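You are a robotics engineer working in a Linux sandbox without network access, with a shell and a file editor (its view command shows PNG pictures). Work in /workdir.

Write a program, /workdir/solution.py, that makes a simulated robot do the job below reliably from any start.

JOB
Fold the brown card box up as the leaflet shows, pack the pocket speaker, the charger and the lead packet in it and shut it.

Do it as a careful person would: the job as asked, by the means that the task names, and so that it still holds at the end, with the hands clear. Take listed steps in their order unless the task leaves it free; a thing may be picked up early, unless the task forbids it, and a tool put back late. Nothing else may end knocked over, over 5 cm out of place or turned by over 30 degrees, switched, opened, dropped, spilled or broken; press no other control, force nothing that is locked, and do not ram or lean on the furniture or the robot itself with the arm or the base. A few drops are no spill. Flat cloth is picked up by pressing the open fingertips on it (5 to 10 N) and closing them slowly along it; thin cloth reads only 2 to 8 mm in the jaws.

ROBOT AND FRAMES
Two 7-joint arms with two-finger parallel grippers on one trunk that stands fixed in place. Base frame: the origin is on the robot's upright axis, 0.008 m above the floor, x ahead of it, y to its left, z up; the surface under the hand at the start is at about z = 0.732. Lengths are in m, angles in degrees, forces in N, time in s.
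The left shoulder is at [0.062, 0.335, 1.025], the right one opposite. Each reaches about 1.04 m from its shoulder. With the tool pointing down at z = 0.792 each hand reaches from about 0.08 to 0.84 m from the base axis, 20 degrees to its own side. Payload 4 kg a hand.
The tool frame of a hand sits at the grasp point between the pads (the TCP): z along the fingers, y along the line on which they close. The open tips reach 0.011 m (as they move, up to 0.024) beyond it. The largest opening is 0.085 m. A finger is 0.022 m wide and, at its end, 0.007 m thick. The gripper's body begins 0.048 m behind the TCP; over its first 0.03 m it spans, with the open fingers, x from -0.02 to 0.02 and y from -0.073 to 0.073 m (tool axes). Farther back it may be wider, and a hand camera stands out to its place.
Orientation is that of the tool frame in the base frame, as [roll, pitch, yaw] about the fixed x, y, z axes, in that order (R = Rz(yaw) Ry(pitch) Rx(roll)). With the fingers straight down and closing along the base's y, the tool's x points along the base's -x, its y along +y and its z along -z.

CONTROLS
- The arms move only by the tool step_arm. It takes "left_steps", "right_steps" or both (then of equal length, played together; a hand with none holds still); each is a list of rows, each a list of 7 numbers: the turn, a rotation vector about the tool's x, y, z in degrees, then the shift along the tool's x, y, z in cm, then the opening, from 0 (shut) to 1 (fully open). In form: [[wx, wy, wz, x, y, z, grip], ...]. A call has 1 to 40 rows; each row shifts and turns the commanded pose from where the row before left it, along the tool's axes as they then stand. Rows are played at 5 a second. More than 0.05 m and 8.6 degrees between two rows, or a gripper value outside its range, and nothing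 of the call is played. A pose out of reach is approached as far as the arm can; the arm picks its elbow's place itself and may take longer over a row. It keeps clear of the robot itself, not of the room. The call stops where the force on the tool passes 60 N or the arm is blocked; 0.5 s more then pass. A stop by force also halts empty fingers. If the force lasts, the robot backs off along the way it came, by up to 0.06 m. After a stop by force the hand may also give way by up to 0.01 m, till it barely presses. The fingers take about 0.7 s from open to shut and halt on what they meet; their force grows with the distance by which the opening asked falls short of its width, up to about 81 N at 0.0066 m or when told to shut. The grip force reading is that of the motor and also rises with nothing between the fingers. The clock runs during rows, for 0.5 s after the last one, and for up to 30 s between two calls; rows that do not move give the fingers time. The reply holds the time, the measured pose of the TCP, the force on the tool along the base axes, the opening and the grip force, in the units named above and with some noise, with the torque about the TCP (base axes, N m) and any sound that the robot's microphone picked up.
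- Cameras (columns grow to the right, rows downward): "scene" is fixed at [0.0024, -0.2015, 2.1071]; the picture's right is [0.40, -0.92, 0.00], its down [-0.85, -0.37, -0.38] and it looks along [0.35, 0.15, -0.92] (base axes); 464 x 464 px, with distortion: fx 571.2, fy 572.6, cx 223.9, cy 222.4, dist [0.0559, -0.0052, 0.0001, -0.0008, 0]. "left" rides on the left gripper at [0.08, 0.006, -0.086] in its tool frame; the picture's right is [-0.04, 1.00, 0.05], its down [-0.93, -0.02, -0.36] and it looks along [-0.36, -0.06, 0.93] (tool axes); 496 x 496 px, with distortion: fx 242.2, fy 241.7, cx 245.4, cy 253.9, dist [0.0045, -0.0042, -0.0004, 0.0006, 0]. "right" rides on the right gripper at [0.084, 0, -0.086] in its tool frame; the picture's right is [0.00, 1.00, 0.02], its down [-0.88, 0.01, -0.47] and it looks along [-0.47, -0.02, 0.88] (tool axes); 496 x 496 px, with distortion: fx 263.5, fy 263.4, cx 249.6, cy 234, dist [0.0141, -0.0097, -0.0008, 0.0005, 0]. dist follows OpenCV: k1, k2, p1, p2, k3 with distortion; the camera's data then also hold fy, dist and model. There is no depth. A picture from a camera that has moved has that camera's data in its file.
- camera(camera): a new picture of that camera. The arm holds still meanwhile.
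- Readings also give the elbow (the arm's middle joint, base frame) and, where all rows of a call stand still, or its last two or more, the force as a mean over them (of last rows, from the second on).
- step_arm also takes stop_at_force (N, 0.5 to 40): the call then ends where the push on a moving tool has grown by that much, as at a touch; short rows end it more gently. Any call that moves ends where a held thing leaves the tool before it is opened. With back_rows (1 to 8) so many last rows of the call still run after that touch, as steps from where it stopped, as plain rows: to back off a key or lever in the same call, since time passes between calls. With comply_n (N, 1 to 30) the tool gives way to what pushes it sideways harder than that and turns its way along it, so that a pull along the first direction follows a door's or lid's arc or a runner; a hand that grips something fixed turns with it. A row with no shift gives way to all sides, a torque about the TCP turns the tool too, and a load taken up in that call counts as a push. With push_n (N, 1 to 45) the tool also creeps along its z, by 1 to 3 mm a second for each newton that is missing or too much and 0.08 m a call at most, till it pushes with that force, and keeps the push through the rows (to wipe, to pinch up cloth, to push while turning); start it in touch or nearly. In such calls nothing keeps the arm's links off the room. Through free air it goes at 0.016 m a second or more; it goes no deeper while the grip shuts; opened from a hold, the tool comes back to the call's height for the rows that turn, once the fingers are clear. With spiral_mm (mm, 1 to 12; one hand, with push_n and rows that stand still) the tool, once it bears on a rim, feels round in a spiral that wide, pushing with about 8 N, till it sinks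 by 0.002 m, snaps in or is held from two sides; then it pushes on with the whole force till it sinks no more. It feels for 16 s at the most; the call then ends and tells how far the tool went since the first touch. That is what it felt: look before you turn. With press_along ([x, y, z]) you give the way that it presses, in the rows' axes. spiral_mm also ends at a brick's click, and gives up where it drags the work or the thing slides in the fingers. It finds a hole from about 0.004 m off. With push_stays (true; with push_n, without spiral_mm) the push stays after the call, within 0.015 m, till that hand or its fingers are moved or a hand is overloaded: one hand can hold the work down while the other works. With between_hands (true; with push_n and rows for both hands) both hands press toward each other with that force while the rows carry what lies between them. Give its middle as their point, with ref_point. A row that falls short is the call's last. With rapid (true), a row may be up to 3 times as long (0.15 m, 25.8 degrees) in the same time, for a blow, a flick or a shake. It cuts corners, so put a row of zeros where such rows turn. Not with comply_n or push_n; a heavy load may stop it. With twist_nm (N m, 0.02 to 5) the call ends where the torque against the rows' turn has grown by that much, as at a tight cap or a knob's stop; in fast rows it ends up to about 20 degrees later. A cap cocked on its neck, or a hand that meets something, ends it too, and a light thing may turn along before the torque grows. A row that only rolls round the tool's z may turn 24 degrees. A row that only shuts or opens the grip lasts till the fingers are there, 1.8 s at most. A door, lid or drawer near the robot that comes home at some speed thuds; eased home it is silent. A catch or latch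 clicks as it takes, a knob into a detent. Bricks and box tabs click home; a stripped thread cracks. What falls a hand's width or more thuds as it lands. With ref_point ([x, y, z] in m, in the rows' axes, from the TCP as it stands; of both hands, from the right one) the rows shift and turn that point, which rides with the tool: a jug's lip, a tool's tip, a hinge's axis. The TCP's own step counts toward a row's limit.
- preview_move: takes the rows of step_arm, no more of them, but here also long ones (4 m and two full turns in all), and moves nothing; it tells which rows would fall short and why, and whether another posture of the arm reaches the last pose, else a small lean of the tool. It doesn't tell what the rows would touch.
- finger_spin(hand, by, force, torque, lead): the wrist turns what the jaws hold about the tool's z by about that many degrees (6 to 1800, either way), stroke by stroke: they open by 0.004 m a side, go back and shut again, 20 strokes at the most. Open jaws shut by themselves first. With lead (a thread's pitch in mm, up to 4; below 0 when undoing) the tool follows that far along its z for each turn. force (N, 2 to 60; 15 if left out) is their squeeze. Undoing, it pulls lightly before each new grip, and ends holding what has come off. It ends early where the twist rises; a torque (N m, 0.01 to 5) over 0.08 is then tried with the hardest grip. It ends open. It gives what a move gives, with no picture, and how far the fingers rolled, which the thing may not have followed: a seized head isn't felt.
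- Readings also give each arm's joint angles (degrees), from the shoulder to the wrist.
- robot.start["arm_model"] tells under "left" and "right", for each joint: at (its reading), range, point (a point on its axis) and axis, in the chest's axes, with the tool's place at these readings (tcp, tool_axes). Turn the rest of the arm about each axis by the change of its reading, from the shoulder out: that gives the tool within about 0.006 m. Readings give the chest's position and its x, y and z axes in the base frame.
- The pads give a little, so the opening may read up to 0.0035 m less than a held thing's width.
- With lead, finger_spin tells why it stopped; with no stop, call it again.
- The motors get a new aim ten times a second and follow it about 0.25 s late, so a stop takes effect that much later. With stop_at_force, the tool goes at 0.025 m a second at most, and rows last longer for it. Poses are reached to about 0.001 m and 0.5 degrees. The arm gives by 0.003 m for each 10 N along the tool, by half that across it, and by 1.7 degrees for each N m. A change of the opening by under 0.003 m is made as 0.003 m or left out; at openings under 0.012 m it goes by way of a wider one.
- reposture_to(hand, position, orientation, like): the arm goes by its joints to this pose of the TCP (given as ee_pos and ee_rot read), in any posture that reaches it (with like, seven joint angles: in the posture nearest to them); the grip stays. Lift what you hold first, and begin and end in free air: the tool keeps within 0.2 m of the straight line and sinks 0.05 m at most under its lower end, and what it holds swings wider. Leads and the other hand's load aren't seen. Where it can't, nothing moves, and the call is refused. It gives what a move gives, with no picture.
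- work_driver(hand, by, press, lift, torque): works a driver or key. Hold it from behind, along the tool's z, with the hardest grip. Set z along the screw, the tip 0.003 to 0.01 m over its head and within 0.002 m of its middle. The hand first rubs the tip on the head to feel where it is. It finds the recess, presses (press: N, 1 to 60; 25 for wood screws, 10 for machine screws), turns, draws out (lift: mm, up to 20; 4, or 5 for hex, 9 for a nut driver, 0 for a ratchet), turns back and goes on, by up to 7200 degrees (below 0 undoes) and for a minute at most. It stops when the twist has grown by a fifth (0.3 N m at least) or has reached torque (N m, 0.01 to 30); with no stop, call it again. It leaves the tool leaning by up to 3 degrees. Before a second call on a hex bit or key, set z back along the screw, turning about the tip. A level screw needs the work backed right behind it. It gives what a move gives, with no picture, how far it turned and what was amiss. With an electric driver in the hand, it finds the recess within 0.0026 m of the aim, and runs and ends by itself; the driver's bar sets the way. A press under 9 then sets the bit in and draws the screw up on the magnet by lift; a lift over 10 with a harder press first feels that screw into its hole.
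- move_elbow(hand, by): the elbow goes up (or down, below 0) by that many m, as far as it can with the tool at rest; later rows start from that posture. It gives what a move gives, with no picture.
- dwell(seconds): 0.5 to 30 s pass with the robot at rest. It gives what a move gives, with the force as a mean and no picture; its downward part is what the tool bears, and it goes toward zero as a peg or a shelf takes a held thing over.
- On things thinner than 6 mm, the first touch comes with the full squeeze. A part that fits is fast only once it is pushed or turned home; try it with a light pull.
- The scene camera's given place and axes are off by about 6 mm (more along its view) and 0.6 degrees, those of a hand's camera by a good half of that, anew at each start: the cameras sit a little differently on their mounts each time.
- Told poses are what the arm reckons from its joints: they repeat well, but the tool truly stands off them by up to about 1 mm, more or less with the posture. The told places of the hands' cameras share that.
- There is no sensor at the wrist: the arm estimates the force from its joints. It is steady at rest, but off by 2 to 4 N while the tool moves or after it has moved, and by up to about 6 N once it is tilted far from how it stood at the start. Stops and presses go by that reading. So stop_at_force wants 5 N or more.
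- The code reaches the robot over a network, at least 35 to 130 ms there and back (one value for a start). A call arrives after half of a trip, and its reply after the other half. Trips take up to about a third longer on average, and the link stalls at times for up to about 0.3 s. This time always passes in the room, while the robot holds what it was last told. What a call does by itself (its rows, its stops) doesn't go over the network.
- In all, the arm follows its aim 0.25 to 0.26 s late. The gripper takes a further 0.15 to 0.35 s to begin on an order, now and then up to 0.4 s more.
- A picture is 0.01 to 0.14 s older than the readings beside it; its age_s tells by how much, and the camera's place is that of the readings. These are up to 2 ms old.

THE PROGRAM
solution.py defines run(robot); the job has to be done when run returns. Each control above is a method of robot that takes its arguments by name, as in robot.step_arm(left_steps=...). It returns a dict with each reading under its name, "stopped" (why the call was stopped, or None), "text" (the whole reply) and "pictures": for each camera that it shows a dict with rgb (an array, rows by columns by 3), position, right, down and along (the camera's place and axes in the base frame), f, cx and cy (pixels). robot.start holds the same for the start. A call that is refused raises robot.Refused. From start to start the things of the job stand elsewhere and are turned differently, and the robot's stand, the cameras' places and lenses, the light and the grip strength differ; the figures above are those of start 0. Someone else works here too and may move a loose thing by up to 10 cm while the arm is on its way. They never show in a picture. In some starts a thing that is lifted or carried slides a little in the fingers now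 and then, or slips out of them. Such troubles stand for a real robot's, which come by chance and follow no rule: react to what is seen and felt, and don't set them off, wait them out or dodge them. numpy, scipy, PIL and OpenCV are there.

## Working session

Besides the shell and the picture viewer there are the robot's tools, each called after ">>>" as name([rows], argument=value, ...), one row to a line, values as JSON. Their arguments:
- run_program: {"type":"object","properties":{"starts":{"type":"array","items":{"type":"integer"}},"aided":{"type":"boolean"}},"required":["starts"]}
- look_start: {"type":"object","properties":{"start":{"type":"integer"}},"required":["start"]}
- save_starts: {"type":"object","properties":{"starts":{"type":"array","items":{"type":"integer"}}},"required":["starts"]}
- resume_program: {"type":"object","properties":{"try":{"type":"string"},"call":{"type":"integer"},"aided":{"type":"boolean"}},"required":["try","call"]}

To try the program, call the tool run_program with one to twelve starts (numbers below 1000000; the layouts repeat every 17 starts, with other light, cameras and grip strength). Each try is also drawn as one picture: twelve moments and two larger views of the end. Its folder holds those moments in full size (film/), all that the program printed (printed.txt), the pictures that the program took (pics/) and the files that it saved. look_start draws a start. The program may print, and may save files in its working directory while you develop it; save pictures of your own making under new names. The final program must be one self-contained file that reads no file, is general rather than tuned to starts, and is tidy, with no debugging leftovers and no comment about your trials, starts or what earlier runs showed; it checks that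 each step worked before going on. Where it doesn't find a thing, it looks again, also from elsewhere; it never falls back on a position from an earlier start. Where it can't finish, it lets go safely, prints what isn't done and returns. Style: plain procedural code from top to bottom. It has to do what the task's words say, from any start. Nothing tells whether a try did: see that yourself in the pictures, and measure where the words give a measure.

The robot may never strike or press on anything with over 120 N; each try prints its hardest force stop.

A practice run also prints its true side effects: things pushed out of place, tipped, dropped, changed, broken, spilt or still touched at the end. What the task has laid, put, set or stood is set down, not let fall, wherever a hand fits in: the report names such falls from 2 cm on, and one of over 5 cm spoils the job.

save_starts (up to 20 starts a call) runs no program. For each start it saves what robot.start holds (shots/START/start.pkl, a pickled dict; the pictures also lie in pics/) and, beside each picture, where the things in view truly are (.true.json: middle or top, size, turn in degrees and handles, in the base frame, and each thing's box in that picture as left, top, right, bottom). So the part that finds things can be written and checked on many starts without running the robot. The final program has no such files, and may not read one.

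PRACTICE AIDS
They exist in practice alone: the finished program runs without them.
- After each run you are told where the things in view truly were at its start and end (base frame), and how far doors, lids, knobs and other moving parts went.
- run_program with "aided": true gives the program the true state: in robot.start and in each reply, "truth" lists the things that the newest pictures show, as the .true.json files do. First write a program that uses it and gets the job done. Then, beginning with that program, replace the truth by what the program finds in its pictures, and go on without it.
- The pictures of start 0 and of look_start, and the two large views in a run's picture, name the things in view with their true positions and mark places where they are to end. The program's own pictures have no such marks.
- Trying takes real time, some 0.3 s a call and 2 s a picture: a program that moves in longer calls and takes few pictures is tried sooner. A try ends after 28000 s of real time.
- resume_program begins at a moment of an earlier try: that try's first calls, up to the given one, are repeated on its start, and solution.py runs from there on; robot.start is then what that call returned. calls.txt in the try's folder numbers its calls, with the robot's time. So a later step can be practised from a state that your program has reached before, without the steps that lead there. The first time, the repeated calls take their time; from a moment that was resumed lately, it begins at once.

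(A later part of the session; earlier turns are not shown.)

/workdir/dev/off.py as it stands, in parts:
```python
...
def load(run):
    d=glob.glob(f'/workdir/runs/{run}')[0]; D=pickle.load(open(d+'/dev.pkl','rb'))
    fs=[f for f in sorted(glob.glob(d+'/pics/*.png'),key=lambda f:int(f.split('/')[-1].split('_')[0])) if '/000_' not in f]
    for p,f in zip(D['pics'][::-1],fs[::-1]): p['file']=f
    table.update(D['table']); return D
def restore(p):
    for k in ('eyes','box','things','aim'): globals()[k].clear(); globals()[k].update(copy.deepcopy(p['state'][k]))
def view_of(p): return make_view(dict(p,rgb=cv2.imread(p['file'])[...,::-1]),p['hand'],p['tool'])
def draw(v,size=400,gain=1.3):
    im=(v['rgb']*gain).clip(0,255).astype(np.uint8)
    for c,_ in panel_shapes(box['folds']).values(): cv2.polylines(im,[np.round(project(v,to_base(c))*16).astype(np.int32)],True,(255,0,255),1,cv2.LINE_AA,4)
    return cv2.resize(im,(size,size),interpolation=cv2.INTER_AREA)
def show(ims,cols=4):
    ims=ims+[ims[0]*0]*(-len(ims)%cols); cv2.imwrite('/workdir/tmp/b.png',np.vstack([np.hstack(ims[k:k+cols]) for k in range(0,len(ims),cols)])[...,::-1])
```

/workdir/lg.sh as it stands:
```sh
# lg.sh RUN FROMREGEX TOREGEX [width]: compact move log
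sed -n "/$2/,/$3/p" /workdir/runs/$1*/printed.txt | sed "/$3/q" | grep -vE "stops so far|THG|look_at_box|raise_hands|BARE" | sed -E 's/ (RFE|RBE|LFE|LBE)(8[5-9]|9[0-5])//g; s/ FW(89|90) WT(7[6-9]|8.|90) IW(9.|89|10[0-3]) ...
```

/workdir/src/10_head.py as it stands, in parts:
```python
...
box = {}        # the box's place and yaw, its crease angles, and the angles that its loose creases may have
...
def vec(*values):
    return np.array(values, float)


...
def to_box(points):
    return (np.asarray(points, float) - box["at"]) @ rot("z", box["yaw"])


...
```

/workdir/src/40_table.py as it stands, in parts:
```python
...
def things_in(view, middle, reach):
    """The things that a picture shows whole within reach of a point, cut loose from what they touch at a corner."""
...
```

```bash
cd /workdir && ls runs | tail -15 && cat src/40_table* && cat dev/off.py
```

```text
093_start180
094_start180
095_start180
096_start175
096_start179
096_start180
096_start182
096_start183
096_start184
096_start185
096_start186
096_start187
096_start190
096_start194
096_start195
# ---------------------------------------------------------------- finding the things and the free table

def classify_blob(top, foot, rgb, grid):
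    """Which of the things a blob is, if any: its name, middle, width, length and heading."""
    def band(inner, outer):
        return (distance > inner) & (distance <= outer)

    def step(values, first, second):
        return np.median(values[first]) - np.median(values[second])

    red, blue, light = hues(rgb)
    distance = ndimage.distance_transform_edt(~top) - ndimage.distance_transform_edt(top)
    inside, rim, around = band(-5, -2), band(1, 3), band(6, 8)
    points = grid[top][:, :2]
    radii = np.linalg.norm(grid[band(-1.1, 0)][:, :2] - points.mean(axis=0), axis=1)
    yellow = np.mean(blue[top] < -0.35)
    cell = np.linalg.norm(grid[0, 1] - grid[0, 0])
    greyer = step(red, inside, rim)
    distinct = greyer > 0.2 or step(light, rim, around) > 0.25
    if 13 < radii.mean() < 28 and radii.std() < 0.06 * radii.mean() and yellow < 0.05 and distinct:
        grille = (distance <= 3) & (red > np.median(red[rim]) + greyer / 2)
        across = 2 * np.sqrt(grille.sum() / np.pi) * cell / 0.78
        return {"name": SPEAKER, "at": points.mean(axis=0), "width": across, "length": across, "heading": None}
    if foot.sum() < 100:
        return None
    middle, sides, heading = cv2.minAreaRect(grid[foot][:, :2].astype(np.float32))
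    width, length = sorted(sides)
    thing = {"at": vec(*middle), "width": width, "length": length, "heading": heading + 90 * (sides[0] < sides[1])}
    if not 26 < width < 46 or foot.sum() * cell ** 2 < 0.8 * width * length:
        return None
    if yellow > 0.1 and 48 < length < 74:
        return dict(thing, name=PACKET)
    if yellow < 0.03 and max(1.12 * width, 37) < length < 56 and step(light, inside, rim) > max(0.5 - greyer, 0):
        return dict(thing, name=CHARGER)
    return None


def things_in(view, middle, reach):
    """The things that a picture shows whole within reach of a point, cut loose from what they touch at a corner."""
    own_card = (view["card"] > 0) & ndimage.binary_dilation(box_mask(view, box["folds"]), iterations=3)
    own_card &= off_card(view, "blue") > -0.3
    grid = ground(middle, reach, 1.5, THING_HEIGHT)
    places, under = project(view, grid), project(view, ground(middle, reach, 1.5, CARD))
    rgb = pixels(view["rgb"], places)
    found = []
    for neck, green in itertools.product((5, 15), GREENS):
        odd = ((view["red"] >= green) & ~own_card | view["fingers"]).astype(np.float32)
        tops = cv2.morphologyEx((pixels(odd, places, 1) > 0.5).astype(np.uint8), cv2.MORPH_OPEN,
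                                cv2.getStructuringElement(cv2.MORPH_ELLIPSE, (neck, neck)))
        feet = pixels(odd, under) > 0.5
        labels, _ = ndimage.label(tops)
        for label, window in enumerate(ndimage.find_objects(labels), 1):
            if not all(14 < part.stop - part.start < 70 for part in window):
                continue
            window = tuple(slice(max(part.start - 8, 0), part.stop + 8) for part in window)
            top = ndimage.binary_opening(ndimage.binary_fill_holes(labels[window] == label), iterations=3)
            foot = ndimage.binary_fill_holes(top & feet[window])
            thing = top.any() and classify_blob(top, foot, rgb[window], grid[window])
            if thing and all(np.linalg.norm(thing["at"] - other["at"]) > 25 for other in found):
                eye = camera_place(view) - vec(*thing["at"], box["at"][2])
                found.append(dict(thing, slant=np.linalg.norm(eye) ** 2 / eye[2]))
    return found


def find_things(views, middle, reach):
    """Each thing as the nearest and steepest picture shows it; of two alike, the one nearer to the middle."""
    found = {}
    for thing in sorted((thing for view in views for thing in things_in(view, middle, reach)),
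                        key=lambda thing: thing["slant"] + 3 * np.linalg.norm(thing["at"] - middle[:2])):
        if all(np.linalg.norm(thing["at"] - other["at"]) > 25 for other in found.values()):
            found.setdefault(thing["name"], thing)
    return found


def signed_distance(mask):
    """How far each cell of the table's map lies outside a mask."""
    return (ndimage.distance_transform_edt(~mask) - ndimage.distance_transform_edt(mask)) * MAP_STEP


def map_cells(points):
    return (np.asarray(points)[..., :2] - MAP_MIDDLE + MAP_REACH) / MAP_STEP


def room(kind, points):
    """How far points lie inside the table's edges ("edge") or off what stands on and behind it ("tall")."""
    cells = map_cells(points)
    values = ndimage.map_coordinates(table[kind], cells.reshape(-1, 2).T, order=1, mode="nearest")
    return values.reshape(cells.shape[:-1])


def placed(points, poses):
    """Points of the box frame's floor, in the base frame, for each of an array of the box's poses."""
    x, y = np.array(points, float).T
    at_x, at_y, yaw = np.moveaxis(np.asarray(poses, float)[..., None], -2, 0)
    return np.stack([at_x + x * cos(yaw) - y * sin(yaw), at_y + x * sin(yaw) + y * cos(yaw)], axis=-1)


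def swept(outline, poses):
    """How far each cell of the table's map lies off all that an outline covers at the poses."""
    mask = np.zeros((2 * MAP_REACH // MAP_STEP + 1,) * 2, np.uint8)
    for corners in map_cells(placed(outline, poses)):
        cv2.fillPoly(mask, [np.round(corners[:, ::-1] * 16).astype(np.int32)], 1, shift=4)
    return signed_distance(mask > 0)


def map_table(views):
    """Map the table's edges, which are long lines with green on both sides, and whatever is tall."""
    grid = ground(MAP_MIDDLE, MAP_REACH, MAP_STEP)
    green, detail = np.zeros(grid.shape[:2], bool), np.ones(grid.shape[:2])
    for view in views:
        places = project(view, grid)
        light = np.log(view["rgb"] + 10)
        contrast = np.abs(cv2.GaussianBlur(light, (0, 0), 1) - cv2.GaussianBlur(light, (0, 0), 2.5)).max(axis=2)
        detail = np.minimum(detail, ndimage.maximum_filter(pixels(contrast + view["fingers"], places, 1), 2))
        green |= pixels(view["card"], places) < -0.5
    amid_green = ndimage.binary_erosion(ndimage.binary_dilation(green, iterations=2), iterations=6)
    lines = np.clip(detail / 0.025 - 1, 0, 1) * amid_green
    offsets = grid[..., :2] - to_base(BLANK_MIDDLE)[:2]
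    bins = np.arange(60, 800, MAP_STEP)
    inside, facing = [], 180
    for turn, spread in ((0, 30), (-90, 2), (90, 2)):
        best = (0, 0, 0)
        for angle in facing + turn + np.arange(-spread, spread + 0.1, 0.5):
            sums = np.histogram(offsets[lines > 0] @ (cos(angle), sin(angle)), bins, weights=lines[lines > 0])[0]
            sums = sums - ndimage.median_filter(sums, 15)
            best = max(best, (sums.max() * MAP_STEP, angle, bins[sums.argmax()]))
        length, angle, distance = best
        if not turn:
            angle, distance = (angle, distance) if length > 250 else (180, 150)
            facing = angle
        if not turn or length > 150:
            inside.append(distance - offsets @ (cos(angle), sin(angle)))
    table["edge"] = np.min(inside, axis=0)
    tall = ~green & (inside[0] > 20) & (swept(BLANK, [box_pose()]) > 8)
    table["tall"] = signed_distance(ndimage.binary_opening(tall, np.ones((70 // MAP_STEP,) * 2)))


# ---------------------------------------------------------------- planning

def lack(have, want):
    """The square of what is missing at the worst of the points along the last axis."""
    return np.maximum(want - have, 0).max(axis=-1) ** 2


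def reach_left(hand, places, height):
    """How much farther a wrist could go than to a height over each of the places."""
    flat = np.linalg.norm(places - SHOULDER[hand][:2], axis=-1)
    return WRIST_REACH - np.hypot(flat, box["at"][2] + height - SHOULDER[hand][2])


def plan_work_pose():
    """The pose at which the box is best folded: front wall to the robot, in reach, with room around it."""
    poses = np.mgrid[425:640:10, -250:330:10, -114:-65:4].reshape(3, -1).T.astype(float)
    cost = (((poses - (480, 0, -90)) / (50, 120, 10)) ** 2).sum(axis=1)
    cost += lack(room("tall", placed(HAND_ROOM, poses)), 35) / 40
    cost += lack(room("edge", placed([(-90, -58), (90, -58), (-140, 0), (140, 0)], poses)), 75) / 150
    cost += lack(reach_left(LEFT, placed([(-112, 222)], poses), 365), 0) / 10
    cost += lack(reach_left(RIGHT, placed([(35, 57)], poses), 520), 0) / 10
    return poses[cost.argmin()]


def plan_route(goal):
    """Poses along which the blank slides to where it has room to turn, turns, and slides to the goal."""
    start = box_pose()
    first, last = placed([BLANK_MIDDLE[:2]], [start, goal])[:, 0]
    turn = wrap(goal[2] - start[2])
    vias = np.vstack([first, last, np.mgrid[380:700:20, -300:360:20].reshape(2, -1).T])[:, None]
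    before, turning, after = (np.clip(np.linspace(0, 3, 61) - leg, 0, 1) for leg in range(3))
    middles = first + (vias - first) * before[:, None] + (last - vias) * after[:, None]
    length = np.linalg.norm(vias - first, axis=2)[:, 0] + np.linalg.norm(vias - last, axis=2)[:, 0]
    best = (np.inf, None)
    for way in [turn] + [turn - 360 * np.sign(turn)] * int(abs(turn) > 150):
        yaws = np.broadcast_to(start[2] + way * turning, middles.shape[:2])
        routes = np.dstack([middles + np.dstack([sin(yaws), -cos(yaws)]) * BLANK_MIDDLE[1], yaws])
        notches = placed([(-NOTCH[0], NOTCH[1]), NOTCH], routes)
        cost = lack(room("tall", placed(BLANK, routes)), 45) / 10 + lack(room("tall", notches), 90) / 10
        cost += lack(room("edge", notches), 25) / 20 + lack(room("edge", middles[:, :, None]), 110) / 50
        cost += lack(notches[..., 0], 280) / 20
        for hand in HANDS:
            own = np.where((SIDE[hand] * sin(yaws) < 0.1)[..., None], notches[:, :, 1], notches[:, :, 0])
            cost += lack(reach_left(hand, own[:, :, None], WRIST_HEIGHT + 70), 0) / 5
        cost = cost.mean(axis=1) + length / 50 + abs(way) / 30
        best = min(best, (cost.min(), routes[cost.argmin()]), key=lambda choice: choice[0])
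    return best[1][np.append(True, np.abs(np.diff(best[1], axis=0)).max(axis=1) > 0.01)]


def plan_parking(near, hand, taken):
    """The nearest free place for a thing, off the cells that the work takes."""
    grid = ground(MAP_MIDDLE, MAP_REACH, MAP_STEP)[..., :2]
    cost = np.linalg.norm(grid - near, axis=2)
    needs = [(taken, 65, 3), (table["tall"], 120, 0.1), (table["edge"], 80, 0.3), (grid[..., 0], 320, 1),
             (reach_left(hand, grid, WRIST_HEIGHT + 130), 30, 1)]
    needs += [(np.linalg.norm(grid - thing["at"], axis=2), 120, 0.2) for thing in things.values()]
    for have, want, weight in needs:
        cost += lack(have[..., None], want) * weight
    return grid[np.unravel_index(cost.argmin(), cost.shape)]


def plan_grip(name, hand):
    """The tool axes that take a thing by its ends with room for the fingers and the camera."""
    thing = things[name]
    cameras = np.arange(0, 360, 15) if thing["heading"] is None else thing["heading"] + vec(-90, 90)
    cameras = wrap(cameras, 25 * SIDE[hand])
    poses = np.array([(*thing["at"], camera) for camera in cameras])
    bearing = np.degrees(np.arctan2(*(thing["at"] - SHOULDER[hand][:2])[::-1]))
    cost = np.abs(cameras - azimuth(hand, aim[hand][1])) + 1e4 * (np.abs(cameras - bearing) > 160)
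    cost += lack(room("tall", placed([(95, 0), (0, -73), (0, 73)], poses)), 30)
    cost += lack(placed([(95, 0)], poses)[..., 0], 220)
    fingers = placed([(0, way * (thing["length"] / 2 + 12)) for way in (-1, 1)], poses)
    off_walls = np.abs(to_box(np.pad(fingers, ((0, 0), (0, 0), (0, 1))))[..., :2]) - WALLS
    cost += lack(np.abs(off_walls.max(axis=2)), 18) * 3
    for other in things.keys() - {name}:
        cost += lack(np.linalg.norm(fingers - things[other]["at"], axis=2), things[other]["length"] / 2 + 25)
    return pointing(cameras[cost.argmin()])


import pickle,glob,time,sys
for f in sorted(glob.glob('/workdir/src/*.py')): exec(compile(open(f).read(),f,'exec'))
np.set_printoptions(suppress=True,precision=2,linewidth=200)
def survey_data(f):
    D=pickle.load(open(f,'rb'))
    for h in HANDS: eyes[h]=dict(gain=None,error=np.zeros(6))
    V={}
    for p in D['pics']: V.setdefault(p['tag'],[]).append(make_view(p,p['hand'],(*p['tool'],85)))
    box.update(at=vec(0,0,np.mean(D['z'])),yaw=0,folds=dict.fromkeys(PANELS,0.),loose={})
    return D,V
SV=sorted(glob.glob('/workdir/runs/*/survey.pkl'))
def calibrated(f):
    D,V=survey_data(f); c=pickle.load(open('/workdir/tmp/cal.pkl','rb'))[f]; box.update(at=c[0]['at'],yaw=c[0]['yaw'])
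    for h in HANDS: eyes[h]['error']=c[1][h]
    return D,V
import copy
def load(run):
    d=glob.glob(f'/workdir/runs/{run}')[0]; D=pickle.load(open(d+'/dev.pkl','rb'))
    fs=[f for f in sorted(glob.glob(d+'/pics/*.png'),key=lambda f:int(f.split('/')[-1].split('_')[0])) if '/000_' not in f]
    for p,f in zip(D['pics'][::-1],fs[::-1]): p['file']=f
    table.update(D['table']); return D
def restore(p):
    for k in ('eyes','box','things','aim'): globals()[k].clear(); globals()[k].update(copy.deepcopy(p['state'][k]))
def view_of(p): return make_view(dict(p,rgb=cv2.imread(p['file'])[...,::-1]),p['hand'],p['tool'])
def draw(v,size=400,gain=1.3):
    im=(v['rgb']*gain).clip(0,255).astype(np.uint8)
    for c,_ in panel_shapes(box['folds']).values(): cv2.polylines(im,[np.round(project(v,to_base(c))*16).astype(np.int32)],True,(255,0,255),1,cv2.LINE_AA,4)
    return cv2.resize(im,(size,size),interpolation=cv2.INTER_AREA)
def show(ims,cols=4):
    ims=ims+[ims[0]*0]*(-len(ims)%cols); cv2.imwrite('/workdir/tmp/b.png',np.vstack([np.hstack(ims[k:k+cols]) for k in range(0,len(ims),cols)])[...,::-1])
```

```bash
cd /workdir && ./lg.sh 096_start194 'step 9' 'END' 200 | head -80; ls runs/096_start194/pics | tail -30
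```

```text
== step 9 pack ('pocket speaker',) call 287 t=614
LOC 291 [0.85] 422 234 256 err[1.7 0.9 0.7 0.2] t0 IW100/89 BW27/28 0.2s
292 620 hover:934 L[-155 -62 336] e[-1 0 -1] F[0 0 0] w85.0/0 | BW28 LID1 FLA68 RW97 LW90 err[1.7 0.9 0.7 0.2]
293 623 hover:938 R[432 151 149] e[0 0 1] F[0 -2 2] w85.0/0 | BW28 LID1 FLA68 RW97 LW90 err[1.7 0.9 0.7 0.2]
295 625 hover:938 R[430 150 55] e[1 0 0] F[0 -1 3] w85.0/0 | BW28 LID1 FLA68 RW97 LW90 err[1.7 0.9 0.7 0.2]
297 627 pick:974 R[431 149 32] e[0 0 0] F[0 -1 2] w75.2/0 | BW28 LID1 FLA68 RW97 LW90 err[1.7 0.9 0.7 0.2]
298 628 pick:975 R[431 150 9] e[0 0 1] F[-1 0 1] w75.2/0 | BW28 LID1 FLA68 RW97 LW90 err[1.7 0.9 0.7 0.2]
299 630 set:312 R[431 150 8] e[0 0 0] F[-1 0 1] w69.2/0 | BW28 LID1 FLA68 RW97 LW90 err[1.7 0.9 0.7 0.2]
300 631 set:312 R[431 150 9] e[0 0 0] F[-1 0 1] w73.1/0 | BW28 LID1 FLA68 RW97 LW90 err[1.7 0.9 0.7 0.2]
301 632 set:312 R[431 150 7] e[0 0 0] F[-1 0 1] w66.5/0 | BW28 LID1 FLA68 RW97 LW90 err[1.7 0.9 0.7 0.2]
302 633 set:312 R[431 150 8] e[0 0 0] F[-1 0 1] w70.4/0 | BW28 LID1 FLA68 RW97 LW90 err[1.7 0.9 0.7 0.2]
303 634 set:312 R[431 150 6] e[0 0 0] F[-1 0 1] w64.4/0 | BW28 LID1 FLA68 RW97 LW90 err[1.7 0.9 0.7 0.2]
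304 636 set:312 R[431 150 7] e[0 0 0] F[-1 0 1] w68.3/0 | BW28 LID1 FLA68 RW97 LW90 err[1.7 0.9 0.7 0.2]
305 637 set:312 R[431 150 6] e[0 0 0] F[-1 0 1] w62.3/0 | BW28 LID1 FLA68 RW97 LW90 err[1.7 0.9 0.7 0.2]
306 638 set:312 R[431 150 7] e[0 0 0] F[-1 0 1] w66.5/0 | BW28 LID1 FLA68 RW97 LW90 err[1.7 0.9 0.7 0.2]
307 639 set:312 R[431 150 5] e[0 0 0] F[-1 0 1] w59.1/0 | BW28 LID1 FLA68 RW97 LW90 err[1.7 0.9 0.7 0.2]
308 641 set:312 R[431 150 6] e[0 0 0] F[-1 0 1] w63.3/0 | BW28 LID1 FLA68 RW97 LW90 err[1.7 0.9 0.7 0.2]
309 642 set:312 R[431 150 5] e[0 0 0] F[-1 0 1] w56.8/1 | BW28 LID1 FLA68 RW97 LW90 err[1.7 0.9 0.7 0.2]
310 643 set:312 R[431 150 6] e[0 0 0] F[-1 0 1] w60.7/0 | BW28 LID1 FLA68 RW97 LW90 err[1.7 0.9 0.7 0.2]
311 645 set:312 R[431 150 5] e[0 0 0] F[-1 0 1] w56.8/17 | BW28 LID1 FLA68 RW97 LW90 err[1.7 0.9 0.7 0.2]
312 646 pick:979 R[431 150 39] e[1 0 0] F[0 -1 1] w56.8/17 | BW28 LID1 FLA68 RW97 LW90 err[1.7 0.9 0.7 0.2]
>> 313 ['stopped in row 25 (right hand): the held thing left the tool; the commanded pose is now the measured one']
313 652 pack:1051 R[49 5 64] e[0 0 0] F[0 -1 1] w54.5/0 | BW28 LID1 FLA68 RW97 LW90 err[1.7 0.9 0.7 0.2]
the arm stopped: stopped in row 25 (right hand): the held thing left the tool; the commanded pose is now the measured one; trying again
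314 655 let:349 L[-155 -62 396] e[0 0 0] F[1 0 0] w85.0/0 R[49 4 130] e[0 0 -1] F[0 0 1] w74.3/0 | BW28 LID1 FLA68 RW97 LW90 err[1.7 0.9 0.7 0.2]
LOC 318 [0.85] 423 234 256 err[1.8 1.0 0.7 0.2] t0 IW100/89 BW28/28 0.2s
320 664 overview:791 L[-3 69 320] e[0 0 0] F[0 0 0] w85.0/0 R[424 176 320] e[0 0 0] F[0 0 1] w85.0/0 | BW28 LID1 FLA68 RW97 LW90 err[1.8 1.0 0.7 0.2]
323 668 overview:793 L[-78 39 320] e[0 0 0] F[1 1 1] w85.0/0 R[504 187 319] e[0 0 1] F[-1 1 1] w85.0/0 | BW28 LID1 FLA68 RW97 LW90 err[1.8 1.0 0.7 0.2]
326 672 overview:791 L[62 178 320] e[0 0 0] F[0 0 0] w85.0/0 R[314 242 320] e[0 0 0] F[1 -2 1] w85.0/0 | BW28 LID1 FLA68 RW97 LW90 err[1.8 1.0 0.7 0.2]
329 675 overview:793 L[31 -26 320] e[1 0 0] F[1 1 0] w85.0/0 R[439 77 321] e[0 0 -1] F[1 0 1] w85.0/0 | BW28 LID1 FLA68 RW97 LW90 err[1.8 1.0 0.7 0.2]
332 679 overview:791 L[33 130 320] e[1 -1 0] F[-1 0 0] w85.0/0 R[364 213 320] e[0 -1 0] F[0 -1 2] w85.0/0 | BW28 LID1 FLA68 RW97 LW90 err[1.8 1.0 0.7 0.2]
335 683 overview:793 L[-17 3 320] e[0 0 0] F[0 1 1] w85.0/0 R[468 126 320] e[0 0 0] F[-1 -1 1] w85.0/0 | BW28 LID1 FLA68 RW97 LW90 err[1.8 1.0 0.7 0.2]
338 687 overview:791 L[-39 8 320] e[0 0 0] F[0 1 1] w85.0/0 R[485 140 320] e[0 0 0] F[0 -1 0] w85.0/0 | BW28 LID1 FLA68 RW97 LW90 err[1.8 1.0 0.7 0.2]
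341 690 overview:793 L[-139 76 320] e[0 0 0] F[0 0 0] w85.0/0 R[539 248 320] e[1 -1 0] F[-1 1 1] w85.0/0 | BW28 LID1 FLA68 RW97 LW90 err[1.8 1.0 0.7 0.2]
the pocket speaker is not to be found; trying again
344 694 let:349 L[-124 80 378] e[0 0 0] F[0 0 0] w85.0/0 R[524 244 378] e[0 0 0] F[1 -1 0] w85.0/0 | BW28 LID1 FLA68 RW97 LW90 err[1.8 1.0 0.7 0.2]
LOC 347 [0.86] 423 234 256 err[1.8 1.0 0.7 0.2] t0 IW100/89 BW28/28 0.2s
349 705 overview:791 L[-3 69 320] e[0 0 0] F[1 1 1] w85.0/0 R[424 176 321] e[-1 0 -1] F[0 0 1] w85.0/0 | BW28 LID1 FLA68 RW97 LW90 err[1.8 1.0 0.7 0.2]
352 708 overview:793 L[-77 40 321] e[-1 0 -1] F[0 1 0] w85.0/0 R[504 187 320] e[0 0 0] F[0 -2 -1] w85.0/0 | BW28 LID1 FLA68 RW97 LW90 err[1.8 1.0 0.7 0.2]
355 712 overview:791 L[62 178 320] e[0 0 0] F[-1 1 0] w85.0/0 R[315 242 320] e[0 0 0] F[1 -1 2] w85.0/0 | BW28 LID1 FLA68 RW97 LW90 err[1.8 1.0 0.7 0.2]
358 716 overview:793 L[30 -26 320] e[1 0 0] F[0 1 0] w85.0/0 R[438 77 320] e[0 0 0] F[1 -1 0] w85.0/0 | BW28 LID1 FLA68 RW97 LW90 err[1.8 1.0 0.7 0.2]
361 720 overview:791 L[34 130 320] e[-1 -1 0] F[-1 1 1] w85.0/0 R[363 213 320] e[0 0 0] F[-1 -1 2] w85.0/0 | BW28 LID1 FLA68 RW97 LW90 err[1.8 1.0 0.7 0.2]
364 723 overview:793 L[-18 4 320] e[0 -1 0] F[0 2 0] w85.0/0 R[467 126 320] e[0 0 0] F[0 0 0] w85.0/0 | BW28 LID1 FLA68 RW97 LW90 err[1.8 1.0 0.7 0.2]
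367 728 overview:791 L[-39 8 320] e[-1 0 0] F[-1 0 0] w85.0/0 R[484 140 320] e[0 0 0] F[1 0 0] w85.0/0 | BW28 LID1 FLA68 RW97 LW90 err[1.8 1.0 0.7 0.2]
370 731 overview:793 L[-138 76 320] e[0 -1 0] F[0 1 1] w85.0/0 R[540 247 320] e[0 0 0] F[0 0 0] w85.0/0 | BW28 LID1 FLA68 RW97 LW90 err[1.8 1.0 0.7 0.2]
the pocket speaker is not to be found; trying again
373 734 let:349 L[-123 80 377] e[-1 0 0] F[1 0 0] w85.0/0 R[525 243 378] e[0 1 0] F[0 0 0] w85.0/0 | BW28 LID1 FLA68 RW97 LW90 err[1.8 1.0 0.7 0.2]
LOC 376 [0.85] 422 234 256 err[1.7 1.0 0.7 0.2] t0 IW100/89 BW28/28 0.2s
378 745 overview:791 L[-2 69 320] e[-1 0 0] F[0 0 0] w85.0/0 R[424 177 320] e[0 0 0] F[1 0 0] w85.0/0 | BW28 LID1 FLA68 RW97 LW90 err[1.7 1.0 0.7 0.2]
381 749 overview:793 L[-79 40 320] e[0 0 0] F[0 1 1] w85.0/0 R[503 187 320] e[0 -1 0] F[1 0 1] w85.0/0 | BW28 LID1 FLA68 RW97 LW90 err[1.7 1.0 0.7 0.2]
384 752 overview:791 L[62 178 321] e[0 0 -1] F[0 0 0] w85.0/0 R[314 243 320] e[0 -1 0] F[0 -1 1] w85.0/0 | BW28 LID1 FLA68 RW97 LW90 err[1.7 1.0 0.7 0.2]
387 756 overview:793 L[31 -26 320] e[0 0 0] F[0 1 0] w85.0/0 R[438 77 320] e[0 1 0] F[-1 -1 0] w85.0/0 | BW28 LID1 FLA68 RW97 LW90 err[1.7 1.0 0.7 0.2]
390 760 overview:791 L[33 130 320] e[0 0 0] F[-1 0 -1] w85.0/0 R[363 214 321] e[0 -1 -1] F[-1 -2 0] w85.0/0 | BW28 LID1 FLA68 RW97 LW90 err[1.7 1.0 0.7 0.2]
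393 764 overview:793 L[-17 3 320] e[0 0 0] F[0 0 0] w85.0/0 R[468 126 320] e[0 0 0] F[-1 0 -1] w85.0/0 | BW28 LID1 FLA68 RW97 LW90 err[1.7 1.0 0.7 0.2]
396 768 overview:791 L[-40 8 320] e[0 0 0] F[0 0 1] w85.0/0 R[484 141 320] e[0 0 0] F[-1 -1 0] w85.0/0 | BW28 LID1 FLA68 RW97 LW90 err[1.7 1.0 0.7 0.2]
399 771 overview:793 L[-138 76 320] e[0 0 0] F[0 0 1] w85.0/0 R[539 247 320] e[0 0 0] F[0 -1 0] w85.0/0 | BW28 LID1 FLA68 RW97 LW90 err[1.7 1.0 0.7 0.2]
the pocket speaker is not to be found; trying again
402 774 let:349 L[-123 80 378] e[0 0 0] F[-1 0 0] w85.0/0 R[524 243 378] e[0 1 0] F[0 1 1] w85.0/0 | BW28 LID1 FLA68 RW97 LW90 err[1.7 1.0 0.7 0.2]
LOC 405 [0.84] 423 234 256 err[1.7 0.9 0.7 0.2] t0 IW100/89 BW27/28 0.2s
407 785 overview:791 L[-3 69 320] e[0 0 0] F[0 1 0] w85.0/0 R[425 176 320] e[-1 0 0] F[0 -1 1] w85.0/0 | BW28 LID1 FLA68 RW97 LW90 err[1.7 0.9 0.7 0.2]
410 789 overview:793 L[-78 40 320] e[0 -1 0] F[0 0 0] w85.0/0 R[504 186 320] e[0 0 0] F[1 -1 0] w85.0/0 | BW28 LID1 FLA68 RW97 LW90 err[1.7 0.9 0.7 0.2]
413 793 overview:791 L[63 178 321] e[0 0 -1] F[0 0 0] w85.0/0 R[314 242 320] e[0 0 0] F[0 0 2] w85.0/0 | BW28 LID1 FLA68 RW97 LW90 err[1.7 0.9 0.7 0.2]
416 796 overview:793 L[31 -27 321] e[0 1 -1] F[1 1 0] w85.0/0 R[439 77 320] e[0 0 0] F[0 0 0] w85.0/0 | BW28 LID1 FLA68 RW97 LW90 err[1.7 0.9 0.7 0.2]
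419 800 overview:791 L[33 130 320] e[1 0 0] F[0 1 2] w85.0/0 R[363 213 320] e[0 -1 0] F[-1 -1 0] w85.0/0 | BW28 LID1 FLA68 RW97 LW90 err[1.7 0.9 0.7 0.2]
422 804 overview:793 L[-18 4 320] e[0 0 0] F[1 1 1] w85.0/0 R[467 125 320] e[1 0 0] F[-2 0 1] w85.0/0 | BW28 LID1 FLA68 RW97 LW90 err[1.7 0.9 0.7 0.2]
425 808 overview:791 L[-40 8 320] e[0 0 0] F[1 1 0] w85.0/0 R[484 140 320] e[0 0 0] F[0 -1 1] w85.0/0 | BW28 LID1 FLA68 RW97 LW90 err[1.7 0.9 0.7 0.2]
428 811 overview:793 L[-138 75 320] e[-1 1 0] F[0 1 1] w85.0/0 R[540 248 320] e[0 -1 0] F[0 0 1] w85.0/0 | BW28 LID1 FLA68 RW97 LW90 err[1.7 0.9 0.7 0.2]
the pocket speaker is not to be found; trying again
431 814 let:349 L[-122 79 378] e[-1 0 -1] F[0 0 0] w85.0/0 R[525 244 378] e[0 0 0] F[1 1 1] w85.0/0 | BW28 LID1 FLA68 RW97 LW90 err[1.7 0.9 0.7 0.2]
LOC 434 [0.86] 423 234 256 err[1.7 0.9 0.7 0.2] t0 IW100/89 BW28/28 0.2s
436 825 overview:791 L[-3 69 320] e[0 0 0] F[-1 0 0] w85.0/0 R[424 177 321] e[0 0 -1] F[0 -2 0] w85.0/0 | BW28 LID1 FLA68 RW97 LW90 err[1.7 0.9 0.7 0.2]
439 828 overview:793 L[-79 40 320] e[0 -1 0] F[0 1 1] w85.0/0 R[504 186 320] e[0 0 0] F[0 -1 0] w85.0/0 | BW28 LID1 FLA68 RW97 LW90 err[1.7 0.9 0.7 0.2]
442 832 overview:791 L[62 178 321] e[0 0 -1] F[0 0 1] w85.0/0 R[315 242 319] e[0 0 1] F[0 -3 2] w85.0/0 | BW28 LID1 FLA68 RW97 LW90 err[1.7 0.9 0.7 0.2]
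445 836 overview:793 L[30 -26 320] e[1 0 0] F[0 1 1] w85.0/0 R[438 77 320] e[0 0 0] F[0 0 1] w85.0/0 | BW28 LID1 FLA68 RW97 LW90 err[1.7 0.9 0.7 0.2]
448 840 overview:791 L[33 130 321] e[1 0 -1] F[-1 1 1] w85.0/0 R[363 213 320] e[0 -1 0] F[0 -1 0] w85.0/0 | BW28 LID1 FLA68 RW97 LW90 err[1.7 0.9 0.7 0.2]
451 843 overview:793 L[-18 3 319] e[1 1 1] F[0 1 0] w85.0/0 R[467 126 320] e[0 0 0] F[-2 -1 0] w85.0/0 | BW28 LID1 FLA68 RW97 LW90 err[1.7 0.9 0.7 0.2]
454 847 overview:791 L[-40 8 320] e[1 0 0] F[0 0 1] w85.0/0 R[484 140 320] e[1 0 0] F[0 1 1] w85.0/0 | BW28 LID1 FLA68 RW97 LW90 err[1.7 0.9 0.7 0.2]
457 851 overview:793 L[-139 76 320] e[0 0 0] F[0 0 0] w85.0/0 R[540 247 321] e[0 0 -1] F[0 0 2] w85.0/0 | BW28 LID1 FLA68 RW97 LW90 err[1.7 0.9 0.7 0.2]
Stopped, as the pocket speaker is not to be found. Not done: packing the pocket speaker, packing the charger, packing the lead packet, shutting the box
460 854 let:349 L[-124 79 378] e[0 0 0] F[0 2 0] w85.0/0 R[525 243 379] e[0 0 0] F[1 -1 0] w85.0/0 | BW28 LID1 FLA68 RW97 LW90 err[1.7 0.9 0.7 0.2]
489_right.json
489_right.png
491_left.json
491_left.png
492_right.json
492_right.png
494_left.json
494_left.png
495_right.json
495_right.png
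497_left.json
497_left.png
498_right.json
498_right.png
500_left.json
500_left.png
501_right.json
501_right.png
503_left.json
503_left.png
504_right.json
504_right.png
506_left.json
506_left.png
507_right.json
507_right.png
509_left.json
509_left.png
510_right.json
510_right.png
```

```bash
cd /workdir && cat src/60_things* && grep -n "def make_view" -A48 src/30_see* && grep -n "GREENS\|THING_HEIGHT\|SLOTS" src/10_head*; cat tmp/v.py
```

```text
# ---------------------------------------------------------------- handling the things

def seek(name):
    """Look for a thing all over the table, from several places if need be."""
    raise_hands(300)
    for shift in (50, -40, 0, 100):
        found = find_things(overview(shift), MAP_MIDDLE, 600)
        things.update(found)
        if name in found:
            return
    raise Trouble(f"the {name} is not to be found")


def hover_over(name):
    """Bring a hand just over a thing, as its camera shows it from there. Gives the hand."""
    for heights in ((150, 55), (130, 75), (185, 100), (150, 150), (130, 55), (200, 130)):
        if name not in things:
            seek(name)
        hand = LEFT if things[name]["at"][1] > box["at"][1] / 2 else RIGHT
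        axes = plan_grip(name, hand)
        raise_hands(CLEAR)
        glide({OTHER[hand]: [at_rest(OTHER[hand])]})
        in_box = np.all(np.abs(to_box((*things[name]["at"], 0))[:2]) < WALLS)
        for height in heights[:1] if in_box else heights:
            before = things[name]
            views = look_from({hand: above(before["at"], height, axes, OPEN)})
            del things[name]
            things.update(find_things(views, before["at"], 170))
            if name not in things or np.linalg.norm(things[name]["at"] - before["at"]) > 20:
                break
            axes = plan_grip(name, hand)
        else:
            return hand
    raise Trouble(f"the {name} can't be made out")


def close_on(hand, name):
    """Close the fingers bite by bite till they press on a thing hard enough.

    The jaws make no change under 3 mm, so each bite goes by way of a wider opening. They also go by
    whole millimetres, so a bite that comes to nothing in free air is made larger.
    """
    bite, force = GRIPS[name]
    extra = 0
    set_jaws(hand, things[name]["length"] + 7)
    for _ in range(int(26 / bite)):
        before = opening(hand)
        set_jaws(hand, before + 4)
        set_jaws(hand, before - bite - extra)
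        if reading[hand + "_grasp_force"] > force:
            return
        stalled = opening(hand) > before - bite / 4 and reading[hand + "_grasp_force"] < force / 2
        extra = extra + 0.3 if stalled else 0
    raise Trouble(f"the {name} is not between the fingers")


def pick_up(name):
    """Take a thing by its ends and lift it a little. Gives the hand."""
    hand = hover_over(name)
    place, axes = things[name]["at"], plan_grip(name, hand)
    width = min(things[name]["length"] + 13, OPEN)
    glide({hand: [above(place, 45, axes, width), above(place, 32, axes, width, 6)]})
    if move({hand: [above(place, GRIP_HEIGHT + 3, axes, width, 5)]}, touch=10):
        raise Trouble(f"the fingers don't get round the {name}")
    close_on(hand, name)
    del things[name]
    carry(hand, name, [above(place, 38, *aim[hand][1:], 12)])
    return hand


def carry(hand, name, path):
    held = opening(hand)
    glide({hand: path}, holding=True)
    if reading[hand + "_grasp_force"] < 0.5 or opening(hand) < held - 4:
        raise Trouble(f"the {name} has slipped out")


def set_down(hand, name, place, floor):
    """Lower the held thing till it rests at a height over the table, release it and rise."""
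    axes, width = aim[hand][1:]
    move({hand: [above(place, GRIP_HEIGHT + floor, axes, width, 5)]}, touch=9)
    height = fingertips(hand)[2]
    if height > GRIP_HEIGHT + floor + 12:
        glide({hand: [above(place, CARRY_HEIGHT, axes, width, 12)]})
        return False
    width = opening(hand) + 8
    glide({hand: [above(place, height, axes, width)] * 4 + [above(place, 100, axes, width, 15)]})
    return True


def park(name, hand, taken):
    """Set the held thing down on a free place of the table."""
    place = plan_parking(aim[hand][0][:2], hand, taken)
    carry(hand, name, [above(place, fingertips(hand)[2], *aim[hand][1:], 25)])
    if not set_down(hand, name, place, 0):
        raise Trouble(f"the {name} can't be set down")
    things.update(find_things(look([hand]), place, 100))


def clear_away(route):
    """Find the things and move aside those that lie where the box and the fingers will come.

    Tells whether there was anything to do.
    """
    for name in THINGS:
        if name not in things:
            seek(name)
            return True
    taken = np.minimum(swept(BLANK, route) - 8, swept(FINGER_ROOM, route[-1:]))
    in_the_way = [name for name, thing in things.items()
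                  if taken[tuple(map_cells(thing["at"]).astype(int))] < thing["length"] / 2 + 12]
    for name in sorted(in_the_way, key=lambda name: -np.linalg.norm(things[name]["at"] - box["at"][:2])):
        park(name, pick_up(name), taken)
    return bool(in_the_way)


def is_packed(name, views):
    """Whether one of the pictures shows another colour than the card's at a thing's place in the box."""
    x, y, _ = SLOTS[name]
    points = to_base(np.mgrid[x - 10:x + 11:4, y - 14:y + 15:4, 22:23].reshape(3, 1, -1).T)
    return any(np.median(pixels(np.hypot(off_card(view, "red"), off_card(view, "blue")), project(view, points))) > 0.14
               for view in views)


def pack(name):
    """Put a thing at its place in the box. One that has slipped and fallen in is taken up again and set down."""
    if is_packed(name, inspect_box()) and name not in things:
        return
    hand = pick_up(name)
    axes, width = aim[hand][1:]
    x, y, _ = fingertips(hand)
    beside = 180 if x > 130 else -180
    path = [above(to_base((beside, y, 0)), 38, axes, width, 25)] * int(abs(x) < 130 and y > 60)
    path += [above(to_base((beside, 0, 0)), 38, axes, width, 25)] * int(abs(x) > 180 or y > 60)
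    path.append(above((path[-1] if path else aim[hand])[0], CARRY_HEIGHT, axes, width, 15))
    place = to_base((*SLOTS[name][:2], 0))
    camera = wrap(box["yaw"] + SLOTS[name][2], np.clip(azimuth(hand, axes), -30, 30), 180)
    path += [above(place, height, pointing(camera), width, 25) for height in (CARRY_HEIGHT, CARRY_HEIGHT, 48)]
    carry(hand, name, path)
    if bare_share([hand]) > MOVED or not set_down(hand, name, place, CARD):
        carry(hand, name, [above(to_base((190 * SIDE[hand], 0, 0)), CARRY_HEIGHT, *aim[hand][1:], 25)])
        park(name, hand, swept(FINGER_ROOM, [box_pose()]))
        raise Trouble(f"the {name} does not go in")
    if not (is_packed(name, inspect_box()) or is_packed(name, look_at_box((-60, 0)))):
        raise Trouble(f"the {name} is not in the box")


3:def make_view(picture, hand, tool):
4-    """A hand camera's picture, white-balanced on the grey fingers, with its geometry."""
5-    view = {"hand": hand, "tool": tool, "size": picture["rgb"].shape[0], "told": np.array(picture["position"]) * 1000,
6-            "axes": np.array([picture["right"], picture["down"], picture["along"]]),
7-            "focal": vec(picture["f"], picture.get("fy", picture["f"])), "middle": vec(picture["cx"], picture["cy"]),
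8-            "dist": picture.get("dist", np.zeros(5)), "rgb": picture["rgb"].astype(np.float32)}
9-    view["fingers"] = finger_mask(view)
10-    if eyes[hand]["gain"] is None:
11-        grey = np.median(view["rgb"][ndimage.binary_erosion(view["fingers"], iterations=14)], axis=0) + 1
12-        eyes[hand]["gain"] = np.clip(grey[1] / grey, 0.75, 1.3).astype(np.float32)
13-    view["rgb"] = np.minimum(view["rgb"] * eyes[hand]["gain"], 255 * eyes[hand]["gain"].min())
14-    red, blue, _ = hues(cv2.GaussianBlur(view["rgb"], (0, 0), 1))
15-    brown = (red > 0.03) & (red - blue > 0.18) & (red - blue < 0.55 + 3 * red)
16-    view["card"] = (brown.astype(np.float32) - (red < GREENS[0])) * ~view["fingers"]
17-    view["red"], view["blue"] = red, blue
18-    return view
19-
20-
21-def hues(rgb):
22-    """Redness, blueness and brightness, each as a logarithm."""
23-    logs = np.log(np.maximum(rgb, 0) + 4)
24-    return logs[..., 0] - logs[..., 1], logs[..., 2] - logs[..., 1], logs[..., 1]
25-
26-
27-def camera_place(view):
28-    return view["told"] + eyes[view["hand"]]["error"][:3] @ view["axes"]
29-
30-
31-def project(view, points):
32-    """The pixels at which points of the base frame show."""
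33-    axes = Rotation.from_rotvec(eyes[view["hand"]]["error"][3:], degrees=True).as_matrix() @ view["axes"]
34-    local = (points - camera_place(view)) @ axes.T
35-    depth = np.maximum(local[..., 2], 5)
36-    x, y = local[..., 0] / depth, local[..., 1] / depth
37-    k1, k2, p1, p2 = view["dist"][:4]
38-    r2 = np.minimum(x * x + y * y, 3)
39-    radial = 1 + k1 * r2 + k2 * r2 * r2 + 2 * (p1 * y + p2 * x)
40-    return np.stack([x * radial + p2 * r2, y * radial + p1 * r2], axis=-1) * view["focal"] + view["middle"]
41-
42-
43-def pixels(image, places, outside=0.0):
44-    return cv2.remap(image, places.astype(np.float32), None, cv2.INTER_LINEAR, borderValue=(outside,) * 3)
45-
46-
47-def outline_mask(view, solids):
48-    """The pixels that convex solids cover, each given by its corners in the base frame."""
49-    mask = np.zeros((view["size"], view["size"]), np.uint8)
50-    for corners in solids:
51-        hull = cv2.convexHull(np.round(project(view, corners) * 16).astype(np.int32))
32:GREENS = (-0.09, -0.15, -0.22)  # rednesses under which a pixel counts as table: in glare, and with a colour cast
35:THING_HEIGHT = 20.0
38:SLOTS = {SPEAKER: (-43, 6, 150), CHARGER: (53, 3, 180), PACKET: (10, 6, 180)}   # x, y and the camera's azimuth
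exec(open('/workdir/dev/off.py').read())
ims=[]
for a in sys.argv[1:]:
    run,cs=a.split(':'); D=load(run+'*')
    for c in cs.split(','):
        p=[p for p in D['pics'] if p['call']==int(c)][0]; restore(p); ims.append(draw(view_of(p),440))
show(ims,min(3,len(ims)))
```

```bash
cd /workdir && cat > tmp/d1.py <<'E'
exec(open('/workdir/dev/off.py').read())
D=load('096_start194')
ims=[]
for p in D['pics']:
    n=int(p['file'].split('/')[-1].split('_')[0])
    if 314<=n<=330:
        restore(p); v=view_of(p)
        f=things_in(v,box['at'],300)
        print(p['file'].split('/')[-1],[(t['name'],to_box(vec(*t['at'],box['at'][2])).round()) for t in f])
        ims.append(draw(v,400))
show(ims[:8])
E
python3 tmp/d1.py
```

```text
323_left.png []
324_right.png [('charger', array([-200., -156.,    0.])), ('lead packet', array([-251.,  -23.,    0.]))]
326_left.png []
327_right.png [('charger', array([-201., -158.,    0.])), ('lead packet', array([-252.,  -25.,    0.]))]
```

```bash
cd /workdir && sed -i 's/314<=n<=330/346<=n<=368/' tmp/d1.py && python3 tmp/d1.py
```

```text
364_left.png []
365_right.png [('charger', array([-201., -157.,    0.])), ('lead packet', array([-252.,  -23.,    0.]))]
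368_left.png [('lead packet', array([-250.,  -24.,    0.]))]
```

View /workdir/tmp/b.png

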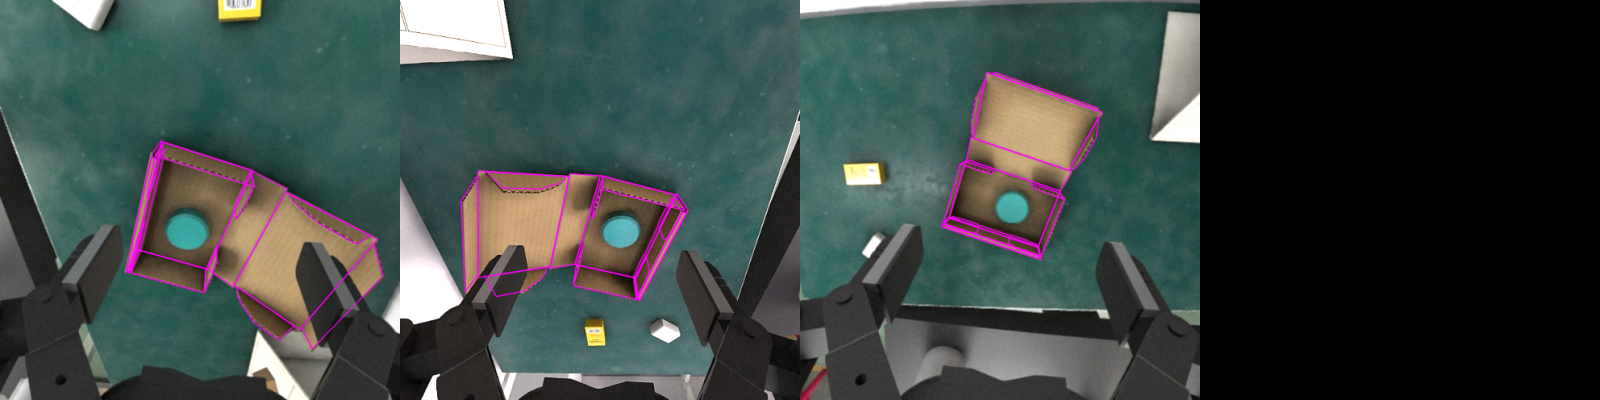

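```bash
cd /workdir && cat > tmp/d2.py <<'E'
exec(open('/workdir/dev/off.py').read())
D=load('096_start194')
ims=[]
for p in D['pics']:
    n=int(p['file'].split('/')[-1].split('_')[0])
    if 328<=n<=372:
        restore(p); v=view_of(p)
        print(p['file'].split('/')[-1],p['call'])
        ims.append(draw(v,400))
show(ims[:8])
E
python3 tmp/d2.py; grep -n -i "speaker" runs/096_start194/*.txt | grep -v "printed.txt" | head; grep THG runs/096_start194/printed.txt | tail -3 | cut -c1-300; ls runs/096_start194
```

```text
335_left.png 290
336_right.png 291
340_right.png 294
342_right.png 296
364_left.png 317
365_right.png 318
368_left.png 321
369_right.png 322
371_left.png 324
372_right.png 325
THG 447 | lea 460 484 41x68 e -1.2 -0.0 l4.1 a0 | cha 318 466 35x48 e -0.9 -0.2 l-2.1 a-1
THG 453 | lea 460 484 41x67 e -1.2 -0.1 l3.0 a1 | cha 319 466 37x47 e -0.4 -0.1 l-2.6 a0
THG 459 | lea 461 483 42x66 e -0.1 -0.7 l1.8 a1 | cha 319 466 37x48 e 0.3 -0.3 l-2.1 a1
calls.txt
dev.pkl
film
film.png
pics
printed.txt
solution.py
```

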